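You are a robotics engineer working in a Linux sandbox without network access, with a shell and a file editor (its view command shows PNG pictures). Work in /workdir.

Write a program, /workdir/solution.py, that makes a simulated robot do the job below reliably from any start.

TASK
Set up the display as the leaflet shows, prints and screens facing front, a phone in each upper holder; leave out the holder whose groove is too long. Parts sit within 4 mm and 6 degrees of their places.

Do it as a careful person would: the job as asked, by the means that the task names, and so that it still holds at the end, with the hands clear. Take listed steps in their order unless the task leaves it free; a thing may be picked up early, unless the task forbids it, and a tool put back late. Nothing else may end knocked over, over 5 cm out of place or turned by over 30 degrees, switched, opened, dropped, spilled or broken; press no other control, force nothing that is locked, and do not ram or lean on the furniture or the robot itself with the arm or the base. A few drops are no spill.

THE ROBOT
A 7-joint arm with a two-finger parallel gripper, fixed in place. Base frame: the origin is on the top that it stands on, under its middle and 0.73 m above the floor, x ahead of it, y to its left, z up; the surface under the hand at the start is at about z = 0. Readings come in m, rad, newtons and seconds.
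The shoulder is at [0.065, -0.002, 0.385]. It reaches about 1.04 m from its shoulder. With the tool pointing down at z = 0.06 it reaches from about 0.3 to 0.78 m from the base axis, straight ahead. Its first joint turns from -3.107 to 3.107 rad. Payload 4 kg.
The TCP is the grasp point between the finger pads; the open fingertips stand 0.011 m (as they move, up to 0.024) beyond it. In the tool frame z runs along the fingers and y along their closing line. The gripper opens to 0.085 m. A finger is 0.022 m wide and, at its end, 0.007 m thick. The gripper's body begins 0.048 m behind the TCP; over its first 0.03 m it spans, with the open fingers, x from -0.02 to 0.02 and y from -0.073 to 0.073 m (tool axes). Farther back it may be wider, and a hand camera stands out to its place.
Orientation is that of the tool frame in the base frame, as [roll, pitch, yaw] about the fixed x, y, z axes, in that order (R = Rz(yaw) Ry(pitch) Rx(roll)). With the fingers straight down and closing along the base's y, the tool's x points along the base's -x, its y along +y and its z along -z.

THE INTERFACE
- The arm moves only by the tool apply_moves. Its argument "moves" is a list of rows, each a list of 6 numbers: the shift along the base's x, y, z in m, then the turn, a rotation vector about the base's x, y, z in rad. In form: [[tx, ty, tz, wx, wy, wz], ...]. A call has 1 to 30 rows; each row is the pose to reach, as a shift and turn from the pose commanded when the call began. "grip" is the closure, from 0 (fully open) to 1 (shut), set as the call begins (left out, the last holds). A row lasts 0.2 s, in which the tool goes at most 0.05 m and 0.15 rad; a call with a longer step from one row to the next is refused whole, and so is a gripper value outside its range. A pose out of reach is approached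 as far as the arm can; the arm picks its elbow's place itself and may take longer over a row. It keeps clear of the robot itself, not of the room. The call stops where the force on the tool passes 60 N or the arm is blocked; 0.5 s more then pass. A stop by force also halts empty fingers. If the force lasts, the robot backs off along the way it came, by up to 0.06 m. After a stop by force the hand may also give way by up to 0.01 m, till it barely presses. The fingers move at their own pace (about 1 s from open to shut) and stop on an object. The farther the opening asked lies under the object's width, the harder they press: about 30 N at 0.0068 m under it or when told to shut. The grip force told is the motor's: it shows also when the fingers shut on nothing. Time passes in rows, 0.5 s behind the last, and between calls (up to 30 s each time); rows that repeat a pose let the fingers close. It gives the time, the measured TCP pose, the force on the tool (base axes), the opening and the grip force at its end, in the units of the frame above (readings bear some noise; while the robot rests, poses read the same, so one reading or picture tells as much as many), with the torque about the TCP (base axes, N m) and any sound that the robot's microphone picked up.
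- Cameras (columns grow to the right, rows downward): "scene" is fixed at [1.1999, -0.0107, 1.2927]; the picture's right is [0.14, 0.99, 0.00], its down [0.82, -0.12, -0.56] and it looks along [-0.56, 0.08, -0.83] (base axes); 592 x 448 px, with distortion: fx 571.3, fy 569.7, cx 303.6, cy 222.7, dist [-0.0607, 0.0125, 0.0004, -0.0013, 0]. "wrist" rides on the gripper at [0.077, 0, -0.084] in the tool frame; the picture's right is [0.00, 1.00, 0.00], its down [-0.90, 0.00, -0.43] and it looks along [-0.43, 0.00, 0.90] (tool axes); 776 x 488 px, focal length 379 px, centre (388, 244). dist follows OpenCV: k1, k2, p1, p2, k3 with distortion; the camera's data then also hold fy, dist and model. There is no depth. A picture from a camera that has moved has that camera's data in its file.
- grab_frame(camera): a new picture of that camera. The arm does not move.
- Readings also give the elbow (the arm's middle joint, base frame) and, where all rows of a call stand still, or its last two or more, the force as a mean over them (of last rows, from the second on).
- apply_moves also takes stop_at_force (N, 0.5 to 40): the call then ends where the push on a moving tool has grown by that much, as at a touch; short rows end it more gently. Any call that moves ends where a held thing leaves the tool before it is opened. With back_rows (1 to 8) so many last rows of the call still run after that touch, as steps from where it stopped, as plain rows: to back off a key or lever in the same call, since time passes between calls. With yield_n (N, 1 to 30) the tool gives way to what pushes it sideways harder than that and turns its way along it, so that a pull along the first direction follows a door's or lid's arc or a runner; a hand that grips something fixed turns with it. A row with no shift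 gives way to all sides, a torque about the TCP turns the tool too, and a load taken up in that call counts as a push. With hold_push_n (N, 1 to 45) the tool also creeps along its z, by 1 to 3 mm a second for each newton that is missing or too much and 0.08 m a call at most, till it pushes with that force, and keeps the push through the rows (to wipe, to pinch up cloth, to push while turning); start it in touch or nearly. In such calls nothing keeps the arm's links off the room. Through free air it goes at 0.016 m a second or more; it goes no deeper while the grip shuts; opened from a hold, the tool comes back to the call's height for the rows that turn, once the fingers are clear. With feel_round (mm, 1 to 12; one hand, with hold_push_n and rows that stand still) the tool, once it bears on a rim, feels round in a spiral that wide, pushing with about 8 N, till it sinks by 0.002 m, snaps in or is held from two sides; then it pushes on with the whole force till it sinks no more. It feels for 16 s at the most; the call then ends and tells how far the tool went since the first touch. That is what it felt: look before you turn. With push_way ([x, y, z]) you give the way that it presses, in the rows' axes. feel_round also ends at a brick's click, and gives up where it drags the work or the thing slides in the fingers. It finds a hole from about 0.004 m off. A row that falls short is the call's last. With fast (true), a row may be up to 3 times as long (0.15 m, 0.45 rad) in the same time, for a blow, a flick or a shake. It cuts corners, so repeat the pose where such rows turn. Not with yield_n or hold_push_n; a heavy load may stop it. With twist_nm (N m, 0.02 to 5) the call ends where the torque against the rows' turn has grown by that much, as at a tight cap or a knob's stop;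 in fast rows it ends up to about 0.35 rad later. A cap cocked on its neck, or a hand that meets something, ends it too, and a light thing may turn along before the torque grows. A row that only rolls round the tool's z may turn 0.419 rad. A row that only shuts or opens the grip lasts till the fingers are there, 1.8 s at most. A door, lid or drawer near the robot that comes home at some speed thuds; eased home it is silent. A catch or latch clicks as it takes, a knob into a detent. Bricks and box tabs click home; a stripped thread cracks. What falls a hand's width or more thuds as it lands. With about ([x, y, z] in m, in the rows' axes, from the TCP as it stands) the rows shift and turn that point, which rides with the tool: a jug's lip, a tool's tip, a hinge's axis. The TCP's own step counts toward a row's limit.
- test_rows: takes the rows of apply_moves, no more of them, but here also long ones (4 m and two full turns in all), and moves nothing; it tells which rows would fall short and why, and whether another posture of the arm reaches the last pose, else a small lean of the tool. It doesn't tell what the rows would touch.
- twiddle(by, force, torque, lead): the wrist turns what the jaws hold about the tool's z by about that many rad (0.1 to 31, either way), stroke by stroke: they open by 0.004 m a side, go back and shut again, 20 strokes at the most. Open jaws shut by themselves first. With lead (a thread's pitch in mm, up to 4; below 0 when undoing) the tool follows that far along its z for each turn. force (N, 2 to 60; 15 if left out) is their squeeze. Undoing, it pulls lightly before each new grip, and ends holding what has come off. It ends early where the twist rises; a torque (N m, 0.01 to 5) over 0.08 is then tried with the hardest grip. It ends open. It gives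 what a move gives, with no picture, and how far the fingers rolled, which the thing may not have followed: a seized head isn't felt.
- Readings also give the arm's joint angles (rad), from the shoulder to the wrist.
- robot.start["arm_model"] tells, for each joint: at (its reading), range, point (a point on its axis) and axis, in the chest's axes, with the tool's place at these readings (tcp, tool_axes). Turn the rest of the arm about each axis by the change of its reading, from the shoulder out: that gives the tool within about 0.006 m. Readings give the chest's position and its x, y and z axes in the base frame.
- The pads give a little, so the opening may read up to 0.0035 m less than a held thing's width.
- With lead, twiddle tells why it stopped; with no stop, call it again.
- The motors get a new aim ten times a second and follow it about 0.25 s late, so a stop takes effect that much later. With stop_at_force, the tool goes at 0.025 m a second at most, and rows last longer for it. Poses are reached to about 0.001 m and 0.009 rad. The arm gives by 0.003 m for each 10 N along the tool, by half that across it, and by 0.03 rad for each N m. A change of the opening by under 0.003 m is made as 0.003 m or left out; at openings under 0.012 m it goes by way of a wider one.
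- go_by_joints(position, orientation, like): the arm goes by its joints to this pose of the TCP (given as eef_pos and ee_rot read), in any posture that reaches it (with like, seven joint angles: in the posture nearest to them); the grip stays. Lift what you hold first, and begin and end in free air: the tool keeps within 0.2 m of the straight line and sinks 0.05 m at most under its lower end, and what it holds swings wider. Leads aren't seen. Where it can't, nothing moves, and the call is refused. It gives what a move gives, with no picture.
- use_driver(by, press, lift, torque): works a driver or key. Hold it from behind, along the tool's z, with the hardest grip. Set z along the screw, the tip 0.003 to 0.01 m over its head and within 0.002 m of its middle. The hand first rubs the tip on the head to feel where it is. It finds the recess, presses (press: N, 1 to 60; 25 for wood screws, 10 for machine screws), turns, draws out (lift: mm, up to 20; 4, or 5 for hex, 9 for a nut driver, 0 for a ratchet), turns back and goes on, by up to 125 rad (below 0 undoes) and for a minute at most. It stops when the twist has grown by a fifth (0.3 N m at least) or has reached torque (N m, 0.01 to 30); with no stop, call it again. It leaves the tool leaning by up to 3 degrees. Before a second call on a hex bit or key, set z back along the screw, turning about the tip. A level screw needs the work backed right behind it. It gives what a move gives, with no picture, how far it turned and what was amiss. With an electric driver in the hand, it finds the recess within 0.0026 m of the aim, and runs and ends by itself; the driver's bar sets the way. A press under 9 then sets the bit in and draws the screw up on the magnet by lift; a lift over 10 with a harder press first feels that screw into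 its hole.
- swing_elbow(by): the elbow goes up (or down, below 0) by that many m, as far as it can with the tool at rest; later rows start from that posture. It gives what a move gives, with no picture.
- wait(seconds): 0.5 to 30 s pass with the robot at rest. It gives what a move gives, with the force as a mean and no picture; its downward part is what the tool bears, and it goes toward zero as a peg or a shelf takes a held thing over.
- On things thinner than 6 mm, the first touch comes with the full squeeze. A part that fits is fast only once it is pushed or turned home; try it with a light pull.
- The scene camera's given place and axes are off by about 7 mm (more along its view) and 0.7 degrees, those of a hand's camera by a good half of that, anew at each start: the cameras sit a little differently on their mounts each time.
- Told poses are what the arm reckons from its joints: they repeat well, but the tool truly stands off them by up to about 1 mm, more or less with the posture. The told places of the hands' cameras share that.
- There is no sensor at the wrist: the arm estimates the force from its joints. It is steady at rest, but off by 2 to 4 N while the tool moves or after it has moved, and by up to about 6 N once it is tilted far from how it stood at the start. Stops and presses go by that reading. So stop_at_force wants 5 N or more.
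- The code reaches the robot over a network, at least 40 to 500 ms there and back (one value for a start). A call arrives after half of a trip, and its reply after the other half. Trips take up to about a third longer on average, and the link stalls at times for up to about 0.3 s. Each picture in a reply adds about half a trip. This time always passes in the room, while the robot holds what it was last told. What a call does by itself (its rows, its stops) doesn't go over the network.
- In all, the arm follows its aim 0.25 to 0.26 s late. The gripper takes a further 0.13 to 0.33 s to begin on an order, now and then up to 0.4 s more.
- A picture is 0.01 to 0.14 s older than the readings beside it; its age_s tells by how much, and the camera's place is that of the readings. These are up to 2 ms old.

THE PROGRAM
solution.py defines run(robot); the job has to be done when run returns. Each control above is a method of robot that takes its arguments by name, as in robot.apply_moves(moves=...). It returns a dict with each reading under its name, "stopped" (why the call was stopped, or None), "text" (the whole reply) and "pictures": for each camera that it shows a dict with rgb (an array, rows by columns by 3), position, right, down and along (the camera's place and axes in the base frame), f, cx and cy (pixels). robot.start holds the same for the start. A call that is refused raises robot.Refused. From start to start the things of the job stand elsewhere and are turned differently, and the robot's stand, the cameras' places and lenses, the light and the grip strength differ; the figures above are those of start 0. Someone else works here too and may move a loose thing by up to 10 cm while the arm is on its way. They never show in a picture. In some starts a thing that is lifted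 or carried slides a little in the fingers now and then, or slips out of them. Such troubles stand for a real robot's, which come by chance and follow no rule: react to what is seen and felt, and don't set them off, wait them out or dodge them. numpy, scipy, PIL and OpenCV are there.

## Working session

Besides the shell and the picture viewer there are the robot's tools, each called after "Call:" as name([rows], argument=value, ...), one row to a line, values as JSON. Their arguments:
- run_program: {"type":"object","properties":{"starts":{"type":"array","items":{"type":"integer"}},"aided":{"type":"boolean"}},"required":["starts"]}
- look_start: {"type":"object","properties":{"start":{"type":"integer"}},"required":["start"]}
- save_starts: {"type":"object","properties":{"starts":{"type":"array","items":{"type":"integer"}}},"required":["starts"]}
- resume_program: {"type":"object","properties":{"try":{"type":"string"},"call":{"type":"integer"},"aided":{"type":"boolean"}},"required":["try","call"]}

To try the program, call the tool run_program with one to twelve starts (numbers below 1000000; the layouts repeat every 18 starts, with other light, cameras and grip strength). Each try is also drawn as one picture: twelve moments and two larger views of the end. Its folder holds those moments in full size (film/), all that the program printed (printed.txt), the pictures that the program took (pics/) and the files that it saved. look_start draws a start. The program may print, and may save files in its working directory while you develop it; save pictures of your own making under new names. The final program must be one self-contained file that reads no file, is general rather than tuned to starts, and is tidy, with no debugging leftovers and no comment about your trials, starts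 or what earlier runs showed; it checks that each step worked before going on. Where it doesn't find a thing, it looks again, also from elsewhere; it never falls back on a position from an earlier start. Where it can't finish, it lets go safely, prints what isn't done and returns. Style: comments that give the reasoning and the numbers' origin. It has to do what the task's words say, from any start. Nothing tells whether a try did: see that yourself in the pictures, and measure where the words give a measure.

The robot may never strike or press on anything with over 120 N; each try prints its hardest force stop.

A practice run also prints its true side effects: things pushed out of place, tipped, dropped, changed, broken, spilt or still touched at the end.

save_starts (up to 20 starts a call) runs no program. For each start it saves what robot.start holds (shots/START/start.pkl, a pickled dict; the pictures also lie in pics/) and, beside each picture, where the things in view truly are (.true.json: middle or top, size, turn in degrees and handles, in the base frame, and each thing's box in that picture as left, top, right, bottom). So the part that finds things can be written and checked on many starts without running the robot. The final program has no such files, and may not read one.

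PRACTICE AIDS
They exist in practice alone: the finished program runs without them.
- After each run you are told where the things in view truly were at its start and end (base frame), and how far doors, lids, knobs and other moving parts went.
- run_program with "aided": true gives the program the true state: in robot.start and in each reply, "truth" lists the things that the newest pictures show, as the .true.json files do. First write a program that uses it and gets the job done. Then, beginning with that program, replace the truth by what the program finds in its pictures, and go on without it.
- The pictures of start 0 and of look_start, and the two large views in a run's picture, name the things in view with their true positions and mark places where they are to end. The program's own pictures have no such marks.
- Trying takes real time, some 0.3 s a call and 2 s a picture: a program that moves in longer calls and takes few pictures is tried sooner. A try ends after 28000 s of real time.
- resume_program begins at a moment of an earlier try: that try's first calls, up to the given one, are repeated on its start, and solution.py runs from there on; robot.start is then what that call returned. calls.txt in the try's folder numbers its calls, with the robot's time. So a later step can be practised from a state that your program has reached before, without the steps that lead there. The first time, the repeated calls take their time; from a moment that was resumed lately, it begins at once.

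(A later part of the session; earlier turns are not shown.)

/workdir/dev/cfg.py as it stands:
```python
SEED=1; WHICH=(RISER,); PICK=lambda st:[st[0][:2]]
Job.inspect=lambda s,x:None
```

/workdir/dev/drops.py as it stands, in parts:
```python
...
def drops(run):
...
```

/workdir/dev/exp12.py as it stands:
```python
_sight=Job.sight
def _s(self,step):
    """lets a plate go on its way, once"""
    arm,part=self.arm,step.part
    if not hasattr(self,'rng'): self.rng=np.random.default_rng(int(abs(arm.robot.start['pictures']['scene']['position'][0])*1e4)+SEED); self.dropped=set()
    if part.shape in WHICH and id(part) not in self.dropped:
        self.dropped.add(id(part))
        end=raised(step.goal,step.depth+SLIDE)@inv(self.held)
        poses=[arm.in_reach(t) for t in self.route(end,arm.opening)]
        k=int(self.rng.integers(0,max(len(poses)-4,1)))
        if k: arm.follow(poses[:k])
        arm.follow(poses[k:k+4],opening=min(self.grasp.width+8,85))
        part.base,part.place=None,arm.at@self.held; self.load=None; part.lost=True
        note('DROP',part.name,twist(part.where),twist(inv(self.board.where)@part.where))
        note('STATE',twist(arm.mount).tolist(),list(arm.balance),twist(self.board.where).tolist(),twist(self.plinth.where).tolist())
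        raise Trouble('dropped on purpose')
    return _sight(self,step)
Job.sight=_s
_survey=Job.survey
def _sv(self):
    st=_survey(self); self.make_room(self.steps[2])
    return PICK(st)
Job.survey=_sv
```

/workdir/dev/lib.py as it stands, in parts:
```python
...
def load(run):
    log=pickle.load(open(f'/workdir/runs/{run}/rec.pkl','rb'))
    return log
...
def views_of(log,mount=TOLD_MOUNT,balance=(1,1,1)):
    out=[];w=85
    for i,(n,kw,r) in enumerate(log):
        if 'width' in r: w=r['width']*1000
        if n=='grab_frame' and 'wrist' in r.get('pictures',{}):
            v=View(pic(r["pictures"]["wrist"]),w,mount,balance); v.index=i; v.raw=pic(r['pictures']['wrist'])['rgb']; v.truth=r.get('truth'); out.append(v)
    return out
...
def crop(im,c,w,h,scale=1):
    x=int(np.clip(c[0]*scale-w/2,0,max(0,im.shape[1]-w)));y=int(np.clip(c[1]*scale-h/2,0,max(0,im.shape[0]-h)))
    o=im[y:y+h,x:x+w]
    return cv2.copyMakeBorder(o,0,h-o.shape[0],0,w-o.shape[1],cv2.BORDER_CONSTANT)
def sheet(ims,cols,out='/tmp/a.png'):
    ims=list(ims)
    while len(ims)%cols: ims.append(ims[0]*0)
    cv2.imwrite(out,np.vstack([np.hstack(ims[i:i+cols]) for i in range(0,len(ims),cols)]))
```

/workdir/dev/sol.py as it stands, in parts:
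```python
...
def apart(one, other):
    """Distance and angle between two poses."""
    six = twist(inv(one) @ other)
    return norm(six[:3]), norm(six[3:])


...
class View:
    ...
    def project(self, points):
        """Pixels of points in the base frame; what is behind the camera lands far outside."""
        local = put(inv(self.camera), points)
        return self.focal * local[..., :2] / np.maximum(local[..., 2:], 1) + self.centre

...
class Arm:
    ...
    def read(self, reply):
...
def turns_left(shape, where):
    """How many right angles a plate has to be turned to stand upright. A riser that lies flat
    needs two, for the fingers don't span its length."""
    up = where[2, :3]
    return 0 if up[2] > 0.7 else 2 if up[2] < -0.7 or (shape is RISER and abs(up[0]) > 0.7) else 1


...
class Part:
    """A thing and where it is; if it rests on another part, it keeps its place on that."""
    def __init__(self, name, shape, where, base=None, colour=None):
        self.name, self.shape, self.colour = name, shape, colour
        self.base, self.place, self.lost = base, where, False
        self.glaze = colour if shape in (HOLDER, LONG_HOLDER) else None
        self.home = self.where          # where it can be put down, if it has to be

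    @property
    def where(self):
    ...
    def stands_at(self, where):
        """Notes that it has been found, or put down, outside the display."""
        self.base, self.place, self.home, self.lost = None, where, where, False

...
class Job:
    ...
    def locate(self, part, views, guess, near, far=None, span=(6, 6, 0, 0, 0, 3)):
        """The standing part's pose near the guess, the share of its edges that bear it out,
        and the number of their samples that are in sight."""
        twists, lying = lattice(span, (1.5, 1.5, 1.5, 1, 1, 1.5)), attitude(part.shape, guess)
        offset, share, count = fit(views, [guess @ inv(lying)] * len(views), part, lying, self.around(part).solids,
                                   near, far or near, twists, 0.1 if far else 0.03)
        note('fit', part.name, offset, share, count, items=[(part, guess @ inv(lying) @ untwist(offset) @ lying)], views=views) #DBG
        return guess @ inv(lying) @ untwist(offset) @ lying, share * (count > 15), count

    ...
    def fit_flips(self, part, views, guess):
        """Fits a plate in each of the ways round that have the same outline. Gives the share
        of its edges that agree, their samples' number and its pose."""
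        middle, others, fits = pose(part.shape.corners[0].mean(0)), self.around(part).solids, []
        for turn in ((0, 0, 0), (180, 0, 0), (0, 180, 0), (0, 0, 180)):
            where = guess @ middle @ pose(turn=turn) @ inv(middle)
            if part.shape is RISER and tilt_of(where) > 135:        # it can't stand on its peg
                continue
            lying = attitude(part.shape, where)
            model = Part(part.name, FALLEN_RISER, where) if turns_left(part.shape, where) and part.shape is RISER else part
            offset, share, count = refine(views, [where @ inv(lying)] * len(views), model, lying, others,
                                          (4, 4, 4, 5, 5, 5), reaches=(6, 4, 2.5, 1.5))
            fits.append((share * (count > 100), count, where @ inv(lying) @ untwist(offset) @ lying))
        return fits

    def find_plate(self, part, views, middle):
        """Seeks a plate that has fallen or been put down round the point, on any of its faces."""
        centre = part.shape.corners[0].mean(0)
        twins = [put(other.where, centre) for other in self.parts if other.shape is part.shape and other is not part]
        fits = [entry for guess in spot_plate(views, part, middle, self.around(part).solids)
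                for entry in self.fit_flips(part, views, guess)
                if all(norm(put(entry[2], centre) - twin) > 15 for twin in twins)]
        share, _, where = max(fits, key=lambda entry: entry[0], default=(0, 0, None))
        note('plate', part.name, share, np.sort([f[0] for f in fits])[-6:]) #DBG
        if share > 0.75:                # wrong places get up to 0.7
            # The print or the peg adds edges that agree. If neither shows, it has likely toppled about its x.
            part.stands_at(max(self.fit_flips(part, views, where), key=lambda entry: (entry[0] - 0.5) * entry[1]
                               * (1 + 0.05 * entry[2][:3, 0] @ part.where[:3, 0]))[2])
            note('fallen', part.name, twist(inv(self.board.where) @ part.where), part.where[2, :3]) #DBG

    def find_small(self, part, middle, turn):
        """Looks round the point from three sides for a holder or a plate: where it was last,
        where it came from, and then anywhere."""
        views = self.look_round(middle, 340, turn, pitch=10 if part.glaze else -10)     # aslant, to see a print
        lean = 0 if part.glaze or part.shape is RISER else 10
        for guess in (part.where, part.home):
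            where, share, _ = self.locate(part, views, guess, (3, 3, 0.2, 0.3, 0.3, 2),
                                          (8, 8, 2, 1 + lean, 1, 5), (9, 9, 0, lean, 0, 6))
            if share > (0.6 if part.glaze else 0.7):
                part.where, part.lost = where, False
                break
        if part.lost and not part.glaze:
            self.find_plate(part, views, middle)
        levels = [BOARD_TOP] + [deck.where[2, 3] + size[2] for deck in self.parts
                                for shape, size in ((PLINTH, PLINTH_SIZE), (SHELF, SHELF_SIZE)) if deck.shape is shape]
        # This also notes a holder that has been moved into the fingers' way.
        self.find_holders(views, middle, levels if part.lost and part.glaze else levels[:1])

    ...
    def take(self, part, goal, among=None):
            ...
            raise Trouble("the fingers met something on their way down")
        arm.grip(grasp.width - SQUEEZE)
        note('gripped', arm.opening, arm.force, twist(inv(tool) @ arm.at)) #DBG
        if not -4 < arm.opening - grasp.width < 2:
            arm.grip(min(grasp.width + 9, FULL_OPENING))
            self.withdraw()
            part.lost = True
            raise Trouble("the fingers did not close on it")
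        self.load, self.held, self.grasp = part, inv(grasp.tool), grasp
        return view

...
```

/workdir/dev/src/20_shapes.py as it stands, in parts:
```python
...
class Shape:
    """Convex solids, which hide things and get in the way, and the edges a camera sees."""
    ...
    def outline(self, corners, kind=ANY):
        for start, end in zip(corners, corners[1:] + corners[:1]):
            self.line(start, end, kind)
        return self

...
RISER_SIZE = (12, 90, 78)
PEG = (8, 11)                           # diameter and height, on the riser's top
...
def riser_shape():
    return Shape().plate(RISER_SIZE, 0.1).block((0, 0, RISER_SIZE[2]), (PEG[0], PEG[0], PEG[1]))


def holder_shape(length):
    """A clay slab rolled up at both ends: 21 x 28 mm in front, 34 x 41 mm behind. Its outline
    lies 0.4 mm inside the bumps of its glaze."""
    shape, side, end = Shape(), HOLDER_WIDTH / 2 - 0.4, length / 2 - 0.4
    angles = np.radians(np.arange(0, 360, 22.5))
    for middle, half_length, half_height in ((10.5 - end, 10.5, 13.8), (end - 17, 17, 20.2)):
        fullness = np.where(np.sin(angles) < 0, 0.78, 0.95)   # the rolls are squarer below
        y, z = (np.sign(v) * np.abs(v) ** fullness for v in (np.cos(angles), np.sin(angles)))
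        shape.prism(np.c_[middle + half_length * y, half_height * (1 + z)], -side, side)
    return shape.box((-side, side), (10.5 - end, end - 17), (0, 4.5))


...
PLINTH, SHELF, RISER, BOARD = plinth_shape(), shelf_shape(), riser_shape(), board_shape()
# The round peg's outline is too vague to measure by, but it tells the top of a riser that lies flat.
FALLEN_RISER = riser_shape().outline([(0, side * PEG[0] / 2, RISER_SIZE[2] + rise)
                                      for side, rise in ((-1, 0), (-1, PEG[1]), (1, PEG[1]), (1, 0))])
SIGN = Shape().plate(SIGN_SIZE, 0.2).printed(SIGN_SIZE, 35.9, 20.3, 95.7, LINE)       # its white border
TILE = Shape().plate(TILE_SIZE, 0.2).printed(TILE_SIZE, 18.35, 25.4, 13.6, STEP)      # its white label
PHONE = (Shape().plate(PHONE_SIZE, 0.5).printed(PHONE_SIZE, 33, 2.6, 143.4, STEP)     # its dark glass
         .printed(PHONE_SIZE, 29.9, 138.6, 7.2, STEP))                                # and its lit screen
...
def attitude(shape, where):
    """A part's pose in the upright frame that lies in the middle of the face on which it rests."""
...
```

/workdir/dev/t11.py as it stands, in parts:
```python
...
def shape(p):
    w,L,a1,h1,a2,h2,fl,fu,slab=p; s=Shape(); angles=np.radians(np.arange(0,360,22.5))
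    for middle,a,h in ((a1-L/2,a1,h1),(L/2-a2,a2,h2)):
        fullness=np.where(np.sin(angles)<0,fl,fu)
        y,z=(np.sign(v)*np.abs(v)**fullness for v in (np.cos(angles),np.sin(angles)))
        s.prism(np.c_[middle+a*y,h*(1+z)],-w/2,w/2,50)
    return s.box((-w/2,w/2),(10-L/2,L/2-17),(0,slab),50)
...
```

```bash
cd /workdir/dev; python3 drops.py 043_start4; python3 - <<'E'
from drops import *
d=drops('043_start4')[1]; p=np.array(d['truth']['centre'])*1e3
V=[v for v in views_of(load('043_start4'),d['mount']) if v.index>131][:6]
sheet([crop(cv2.resize(v.raw[:,:,::-1],None,fx=2,fy=2),v.project(p),400,360,2) for v in V],3)
E
```

```text
043_start4 35 riser [37. 33. 57. -2. -0. -0.] -> (array([45., 15., 24.]), -128, 90)
043_start4 131 riser [-150.   83.   57.    0.    0.   -0.] -> (array([-186.,  100.,   44.]), 0, 17)
```

View /tmp/a.png

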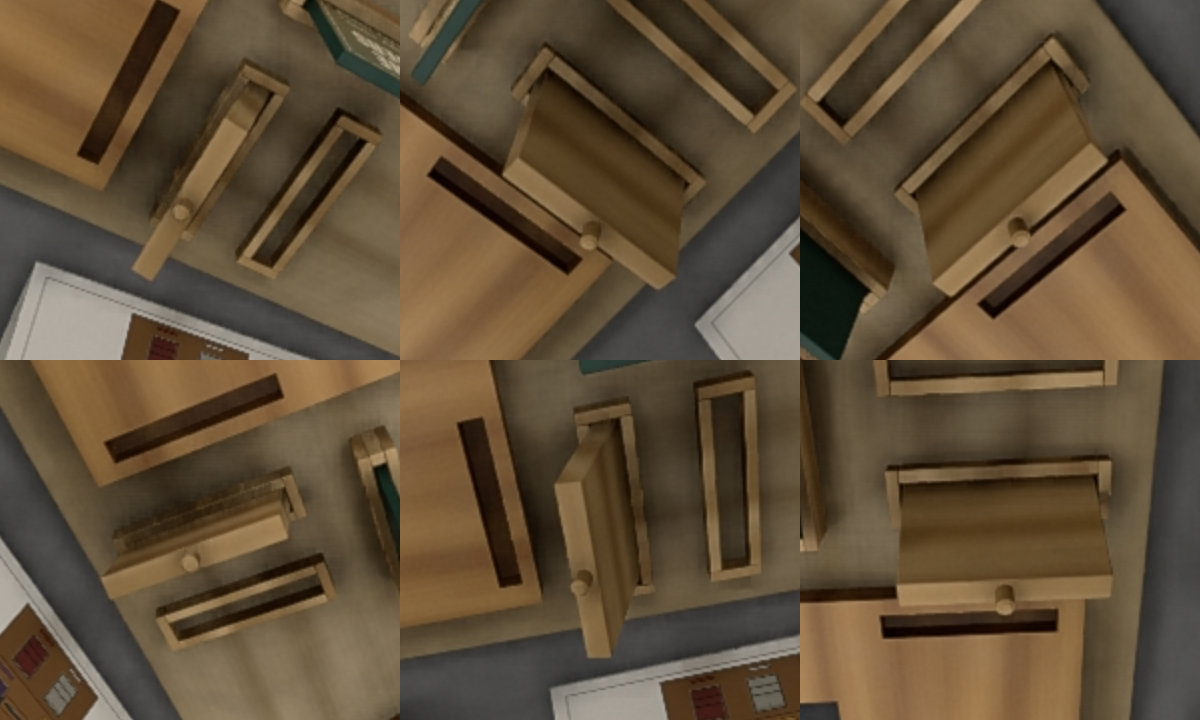

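```bash
cd /workdir/dev; python3 - <<'E'
p='src/20_shapes.py'; s=open(p).read()
i=s.index("# The round peg's outline"); j=s.index('SIGN = Shape()'); s=s[:i]+s[j:]
s=s.replace('''def holder_shape(''','''def fallen_riser_shape(up):
    """With its round peg's outline from above. That is too vague to measure by, but tells the top."""
    foot, tip, across = (0, 0, RISER_SIZE[2]), (0, 0, RISER_SIZE[2] + PEG[1]), np.cross(up, (0, 0, PEG[0] / 2))
    return riser_shape().outline([foot - across, tip - across, tip + across, foot + across])


def holder_shape(''')
open(p,'w').write(s)
p='src/50_parts.py'; s=open(p).read()
s=s.replace('''        self.home = self.where          # where it can be put down, if it has to be
''','''        self.home = self.where          # where it can be put down, if it has to be
        self.source = self.where        # where it was last picked up
''')
open(p,'w').write(s)
p='src/60_job.py'; s=open(p).read()
def rep(a,b):
    global s
    assert s.count(a)==1,a
    s=s.replace(a,b)
rep('''            lying = attitude(part.shape, where)
            model = Part(part.name, FALLEN_RISER, where) if turns_left(part.shape, where) and part.shape is RISER else part
''','''            lying, model = attitude(part.shape, where), part
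            if part.shape is RISER and turns_left(RISER, where):
                model = Part(part.name, fallen_riser_shape(lying[2, :3]), where)
''')
rep("fits.append((share * (count > 100), count,","fits.append((share * (count > 0.6 * len(part.shape.edges)), count,")
rep('''            # The print or the peg adds edges that agree. If neither shows, it has likely toppled about its x.
            part.stands_at(max(self.fit_flips(part, views, where), key=lambda entry: (entry[0] - 0.5) * entry[1]
                               * (1 + 0.05 * entry[2][:3, 0] @ part.where[:3, 0]))[2])
''','''            # A print or a peg adds edges that agree. If neither shows, the smallest turn is the likeliest.
            part.stands_at(max(self.fit_flips(part, views, where), key=lambda entry: (entry[0] - 0.5) * entry[1]
                               * (1 - apart(part.where, entry[2])[1] / 1800))[2])
''')
rep('''        lean = 0 if part.glaze or part.shape is RISER else 10
        for guess in (part.where, part.home):
            where, share, _ = self.locate(part, views, guess, (3, 3, 0.2, 0.3, 0.3, 2),
                                          (8, 8, 2, 1 + lean, 1, 5), (9, 9, 0, lean, 0, 6))
''','''        # A plate that has dropped back into its rack may lean as far as the rails let it.
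        span = (9, 9, 0, 0, 0, 6) if part.glaze else (6, 6, 0, 0, 18, 3) if part.shape is RISER else (6, 6, 0, 18, 0, 3)
        for guess in (part.where, part.source):
            where, share, _ = self.locate(part, views, guess, (3, 3, 0.2, 0.3, 0.3, 2), np.maximum(span, (8, 8, 2, 1, 1, 5)), span)
''')
rep("near, far or near, twists, 0.1 if far else 0.03)","near, near if far is None else far, twists, 0.03 if far is None else 0.1)")
rep("        self.load, self.held, self.grasp = part, inv(grasp.tool), grasp\n","        self.load, self.held, self.grasp, part.source = part, inv(grasp.tool), grasp, part.where\n")
open(p,'w').write(s)
E
sed -i 's/SEED=1/SEED=1/' cfg.py; python3 build.py hook.py exp12.py cfg.py; python3 -c "
from sol import *
print([len(s.edges) for s in (RISER,TILE,SIGN,PHONE)])"
```

```text
[268, 174, 368, 478]
```

Call:
run_program(starts=[4,0,9,12], aided=true)

```text
start 4: the program ran to its end; ended at 482 s after 180 calls; force stops 0; side effects: none; picture: runs/044_start4/film.png
truly, at the start (base frame, m): display riser middle [0.212, -0.33, 0.057], turned 90.0 degrees; display riser middle [0.212, -0.272, 0.057], turned 90.0 degrees; display shelf middle [0.339, -0.496, 0.029], turned 21.0 degrees; green sign middle [0.307, -0.303, 0.062], turned 90.0 degrees; dummy phone middle [0.197, 0.165, 0.085], turned 90.0 degrees; yellow phone holder middle [0.31, 0.135, 0.033], turned 0.0 degrees; yellow name tile middle [0.442, -0.343, 0.027], turned 90.0 degrees; dummy phone middle [0.197, 0.28, 0.085], turned 90.0 degrees; purple phone holder middle [0.391, 0.217, 0.033], turned -11.0 degrees; purple name tile middle [0.442, -0.268, 0.027], turned 90.0 degrees; white phone holder middle [0.42, 0.135, 0.033], turned 0.0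 degrees; white name tile middle [0.382, -0.343, 0.027], turned 90.0 degrees; red phone holder middle [0.297, 0.316, 0.032], turned -46.0 degrees; red name tile middle [0.382, -0.268, 0.027], turned 90.0 degrees; display plinth middle [0.292, -0.075, 0.021], turned 90.0 degrees; display ware board middle [0.312, -0.075, 0.021], turned 90.0 degrees
truly, at the end (base frame, m): display riser middle [0.228, -0.21, 0.062], turned 90.0 degrees; display riser middle [0.229, 0.06, 0.062], turned 90.0 degrees; display shelf middle [0.339, -0.496, 0.029], turned 21.0 degrees; green sign middle [0.307, -0.303, 0.062], turned 90.0 degrees; dummy phone middle [0.197, 0.165, 0.085], turned 90.0 degrees; yellow phone holder middle [0.31, 0.135, 0.033], turned 0.0 degrees; yellow name tile middle [0.442, -0.343, 0.027], turned 90.0 degrees; dummy phone middle [0.197, 0.28, 0.085], turned 90.0 degrees; purple phone holder middle [0.391, 0.217, 0.033], turned -11.0 degrees; purple name tile middle [0.442, -0.268, 0.027], turned 90.0 degrees; white phone holder middle [0.42, 0.135, 0.033], turned 0.0 degrees; white name tile middle [0.382, -0.343, 0.027], turned 90.0 degrees; red phone holder middle [0.297, 0.316, 0.032], turned -46.0 degrees; red name tile middle [0.382, -0.268, 0.027], turned 90.0 degrees; display plinth middle [0.292, -0.075, 0.021], turned 90.0 degrees; display ware board middle [0.312, -0.075, 0.021], turned 90.0 degrees
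riser: dropped on purpose
riser: dropped on purpose
Not in place: shelf, sign, yellow holder, purple holder, white holder, red holder, yellow name tile, purple name tile, white name tile, red name tile, phone, phone.

start 0: the program ran to its end; ended at 461 s after 181 calls; force stops 0; side effects: none; picture: runs/044_start0/film.png
truly, at the start (base frame, m): display riser middle [0.454, -0.013, 0.057], turned 135.0 degrees; display riser middle [0.413, 0.028, 0.057], turned 135.0 degrees; display shelf middle [0.605, -0.022, 0.029], turned -135.0 degrees; green sign middle [0.502, 0.074, 0.062], turned 135.0 degrees; dummy phone middle [0.093, 0.327, 0.085], turned 135.0 degrees; yellow phone holder middle [0.194, 0.385, 0.033], turned 45.0 degrees; yellow name tile middle [0.626, 0.141, 0.027], turned 135.0 degrees; dummy phone middle [0.012, 0.408, 0.085], turned 135.0 degrees; purple phone holder middle [0.208, 0.527, 0.033], turned 45.0 degrees; purple name tile middle [0.573, 0.194, 0.027], turned 135.0 degrees; white phone holder middle [0.272, 0.463, 0.033], turned 45.0 degrees; white name tile middle [0.583, 0.099, 0.027], turned 135.0 degrees; red phone holder middle [0.067, 0.513, 0.032], turned 45.0 degrees; red name tile middle [0.53, 0.152, 0.027], turned 135.0 degrees; long yellow phone holder middle [0.142, 0.588, 0.033], turned 45.0 degrees; display plinth middle [0.33, 0.224, 0.021], turned 135.0 degrees
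truly, at the end (base frame, m): display riser middle [0.38, 0.084, 0.062], turned -45.0 degrees; display riser middle [0.19, 0.274, 0.062], turned 135.0 degrees; display shelf middle [0.605, -0.022, 0.029], turned -135.0 degrees; green sign middle [0.502, 0.074, 0.062], turned 135.0 degrees; dummy phone middle [0.093, 0.327, 0.085], turned 135.0 degrees; yellow phone holder middle [0.194, 0.385, 0.033], turned 45.0 degrees; yellow name tile middle [0.626, 0.141, 0.027], turned 135.0 degrees; dummy phone middle [0.012, 0.408, 0.085], turned 135.0 degrees; purple phone holder middle [0.208, 0.527, 0.033], turned 45.0 degrees; purple name tile middle [0.573, 0.194, 0.027], turned 135.0 degrees; white phone holder middle [0.272, 0.463, 0.033], turned 45.0 degrees; white name tile middle [0.583, 0.099, 0.027], turned 135.0 degrees; red phone holder middle [0.067, 0.513, 0.032], turned 45.0 degrees; red name tile middle [0.53, 0.152, 0.027], turned 135.0 degrees; display plinth middle [0.33, 0.224, 0.021], turned 135.0 degrees; display ware board middle [0.344, 0.238, 0.021], turned 135.0 degrees
riser: dropped on purpose
riser: dropped on purpose
Not in place: shelf, sign, yellow holder, purple holder, white holder, red holder, yellow name tile, purple name tile, white name tile, red name tile, phone, phone.

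start 9: the program ran to its end; ended at 684 s after 227 calls; force stops 0; side effects: none; picture: runs/044_start9/film.png
truly, at the start (base frame, m): display riser middle [0.212, -0.38, 0.057], turned 90.0 degrees; display shelf middle [0.357, -0.55, 0.029], turned 169.0 degrees; green sign middle [0.307, -0.353, 0.062], turned 90.0 degrees; dummy phone middle [0.197, 0.115, 0.085], turned 90.0 degrees; yellow phone holder middle [0.31, 0.085, 0.033], turned 0.0 degrees; yellow name tile middle [0.442, -0.393, 0.027], turned 90.0 degrees; dummy phone middle [0.197, 0.23, 0.085], turned 90.0 degrees; purple phone holder middle [0.388, 0.179, 0.033], turned 102.0 degrees; purple name tile middle [0.442, -0.318, 0.027], turned 90.0 degrees; white phone holder middle [0.42, 0.085, 0.033], turned 0.0 degrees; white name tile middle [0.382, -0.393, 0.027], turned 90.0 degrees; red phone holder middle [0.31, 0.265, 0.032], turned 0.0 degrees; red name tile middle [0.382, -0.318, 0.027], turned 90.0 degrees; display plinth middle [0.292, -0.125, 0.021], turned 90.0 degrees; display ware board middle [0.312, -0.125, 0.021], turned 90.0 degrees
truly, at the end (base frame, m): display riser middle [0.229, -0.26, 0.062], turned 90.0 degrees; display riser middle [0.228, 0.01, 0.062], turned 90.0 degrees; display shelf middle [0.357, -0.55, 0.029], turned 169.0 degrees; green sign middle [0.307, -0.353, 0.062], turned 90.0 degrees; dummy phone middle [0.197, 0.115, 0.085], turned 90.0 degrees; yellow phone holder middle [0.31, 0.085, 0.033], turned 0.0 degrees; yellow name tile middle [0.442, -0.393, 0.027], turned 90.0 degrees; dummy phone middle [0.197, 0.23, 0.085], turned 90.0 degrees; purple phone holder middle [0.388, 0.179, 0.033], turned 102.0 degrees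; purple name tile middle [0.442, -0.318, 0.027], turned 90.0 degrees; white phone holder middle [0.42, 0.085, 0.033], turned 0.0 degrees; white name tile middle [0.382, -0.393, 0.027], turned 90.0 degrees; red phone holder middle [0.31, 0.265, 0.032], turned 0.0 degrees; red name tile middle [0.382, -0.318, 0.027], turned 90.0 degrees; display plinth middle [0.292, -0.125, 0.021], turned 90.0 degrees; display ware board middle [0.312, -0.125, 0.021], turned 90.0 degrees
riser: dropped on purpose
riser: dropped on purpose
Not in place: shelf, sign, yellow holder, purple holder, white holder, red holder, yellow name tile, purple name tile, white name tile, red name tile, phone, phone.

start 12: the program ran to its end; ended at 310 s after 84 calls; force stops 0; side effects: fair riser1 is still touched; picture: runs/044_start12/film.png
truly, at the start (base frame, m): display riser middle [0.419, -0.048, 0.057], turned 135.0 degrees; display riser middle [0.378, -0.007, 0.057], turned 135.0 degrees; display shelf middle [0.624, -0.09, 0.029], turned -130.0 degrees; green sign middle [0.467, 0.038, 0.062], turned 135.0 degrees; dummy phone middle [0.058, 0.291, 0.085], turned 135.0 degrees; yellow phone holder middle [0.159, 0.35, 0.033], turned 45.0 degrees; yellow name tile middle [0.59, 0.105, 0.027], turned 135.0 degrees; dummy phone middle [-0.023, 0.373, 0.085], turned 135.0 degrees; purple phone holder middle [0.173, 0.492, 0.033], turned 45.0 degrees; purple name tile middle [0.537, 0.158, 0.027], turned 135.0 degrees; white phone holder middle [0.237, 0.428, 0.033], turned 45.0 degrees; white name tile middle [0.548, 0.063, 0.027], turned 135.0 degrees; red phone holder middle [0.045, 0.472, 0.032], turned -37.0 degrees; red name tile middle [0.495,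 0.116, 0.027], turned 135.0 degrees; display plinth middle [0.295, 0.189, 0.021], turned 135.0 degrees; display ware board middle [0.309, 0.203, 0.021], turned 135.0 degrees
truly, at the end (base frame, m): display riser middle [0.419, -0.048, 0.057], turned 135.0 degrees; display riser middle [0.146, 0.094, 0.051], turned 174.0 degrees; display shelf middle [0.624, -0.09, 0.029], turned -130.0 degrees; green sign middle [0.467, 0.038, 0.062], turned 135.0 degrees; dummy phone middle [0.058, 0.291, 0.085], turned 135.0 degrees; yellow phone holder middle [0.159, 0.35, 0.033], turned 45.0 degrees; yellow name tile middle [0.59, 0.105, 0.027], turned 135.0 degrees; dummy phone middle [-0.023, 0.373, 0.085], turned 135.0 degrees; purple phone holder middle [0.173, 0.492, 0.033], turned 45.0 degrees; purple name tile middle [0.537, 0.158, 0.027], turned 135.0 degrees; white phone holder middle [0.237, 0.428, 0.033], turned 45.0 degrees; white name tile middle [0.548, 0.063, 0.027], turned 135.0 degrees; red phone holder middle [0.045, 0.472, 0.032], turned -37.0 degrees; red name tile middle [0.495, 0.116, 0.027], turned 135.0 degrees; display plinth middle [0.311, 0.205, 0.021], turned 135.0 degrees; display ware board middle [0.309, 0.203, 0.021], turned 135.0 degrees
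riser: dropped on purpose
Stopped: the riser can't be stood up
Not in place: riser, riser, shelf, sign, yellow holder, purple holder, white holder, red holder, yellow name tile, purple name tile, white name tile, red name tile, phone, phone.
```

```bash
cd /workdir/dev; wc -l src/*; cat cfg.py; echo ----; cat exp12.py; echo ----; cat hook.py; echo ----; cat build.py; ls ../runs | tail -5
```

```text
   89 src/10_head.py
  256 src/20_shapes.py
  411 src/30_vision.py
  163 src/40_arm.py
  145 src/50_parts.py
  760 src/60_job.py
 1824 total
SEED=1; WHICH=(RISER,); PICK=lambda st:[st[0][:2]]
Job.inspect=lambda s,x:None
----
_sight=Job.sight
def _s(self,step):
    """lets a plate go on its way, once"""
    arm,part=self.arm,step.part
    if not hasattr(self,'rng'): self.rng=np.random.default_rng(int(abs(arm.robot.start['pictures']['scene']['position'][0])*1e4)+SEED); self.dropped=set()
    if part.shape in WHICH and id(part) not in self.dropped:
        self.dropped.add(id(part))
        end=raised(step.goal,step.depth+SLIDE)@inv(self.held)
        poses=[arm.in_reach(t) for t in self.route(end,arm.opening)]
        k=int(self.rng.integers(0,max(len(poses)-4,1)))
        if k: arm.follow(poses[:k])
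        arm.follow(poses[k:k+4],opening=min(self.grasp.width+8,85))
        part.base,part.place=None,arm.at@self.held; self.load=None; part.lost=True
        note('DROP',part.name,twist(part.where),twist(inv(self.board.where)@part.where))
        note('STATE',twist(arm.mount).tolist(),list(arm.balance),twist(self.board.where).tolist(),twist(self.plinth.where).tolist())
        raise Trouble('dropped on purpose')
    return _sight(self,step)
Job.sight=_s
_survey=Job.survey
def _sv(self):
    st=_survey(self); self.make_room(self.steps[2])
    return PICK(st)
Job.survey=_sv
----
import pickle as _pickle, time as _time, traceback as _tb
class _Recorder:
    def __init__(s, robot):
        s._r=robot; s.start=robot.start; s.Refused=robot.Refused; s.log=[('start',{},s._slim(robot.start))]; s.truth={}
    def _slim(s,r):
        r=dict(r)
        if r.get('pictures'):
            r['pictures']={c:dict(p,rgb=cv2.imencode('.png',p['rgb'])[1]) for c,p in r['pictures'].items()}
        return r
    def __getattr__(s,name):
        def call(**kw):
            try: r=getattr(s._r,name)(**kw)
            except s.Refused as e:
                s.log.append((name,kw,{'refused':str(e)})); note('REFUSED',str(e)[:200]); raise
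            s.log.append((name,kw,s._slim(r)))
            if r.get('stopped') and 'as much as was asked' not in r['stopped']: note('STOP',r['stopped'][:200])
            for l in r.get('text','').split('\n'):
                if 'sound' in l or 'hear' in l: note('SOUND',l[:150])
            if 'elbow' in r and r['elbow'][2]<.5: note('LOW ELBOW',np.degrees(r['joint angles']))
            return r
        return call
_run=run
def run(robot):
    global RECORDER
    rec=RECORDER=_Recorder(robot); NOTES.clear(); CALLS[0]=lambda:len(rec.log)-1
    np.set_printoptions(suppress=True,precision=2,linewidth=200)
    try: _run(rec)
    except Exception: print(_tb.format_exc()[-500:])
    finally:
        _pickle.dump(rec.log,open('rec.pkl','wb')); open('notes.txt','w').write('\n'.join(NOTES)+'\n')
----
import sys,glob,re
src=''.join(open(f).read() for f in sorted(glob.glob('/workdir/dev/src/*.py')))
dbg=src+'\n\n'+open('/workdir/dev/note.py').read()
open('/workdir/dev/sol.py','w').write(dbg)
if sys.argv[1:]:
    src=dbg
    for f in sys.argv[1:]: src+='\n\n'+open('/workdir/dev/'+f).read()
else:
    src=''.join(l for l in src.splitlines(True) if '#DBG' not in l)
open('/workdir/solution.py','w').write(src.rstrip()+'\n')
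043_start4
044_start0
044_start12
044_start4
044_start9
```

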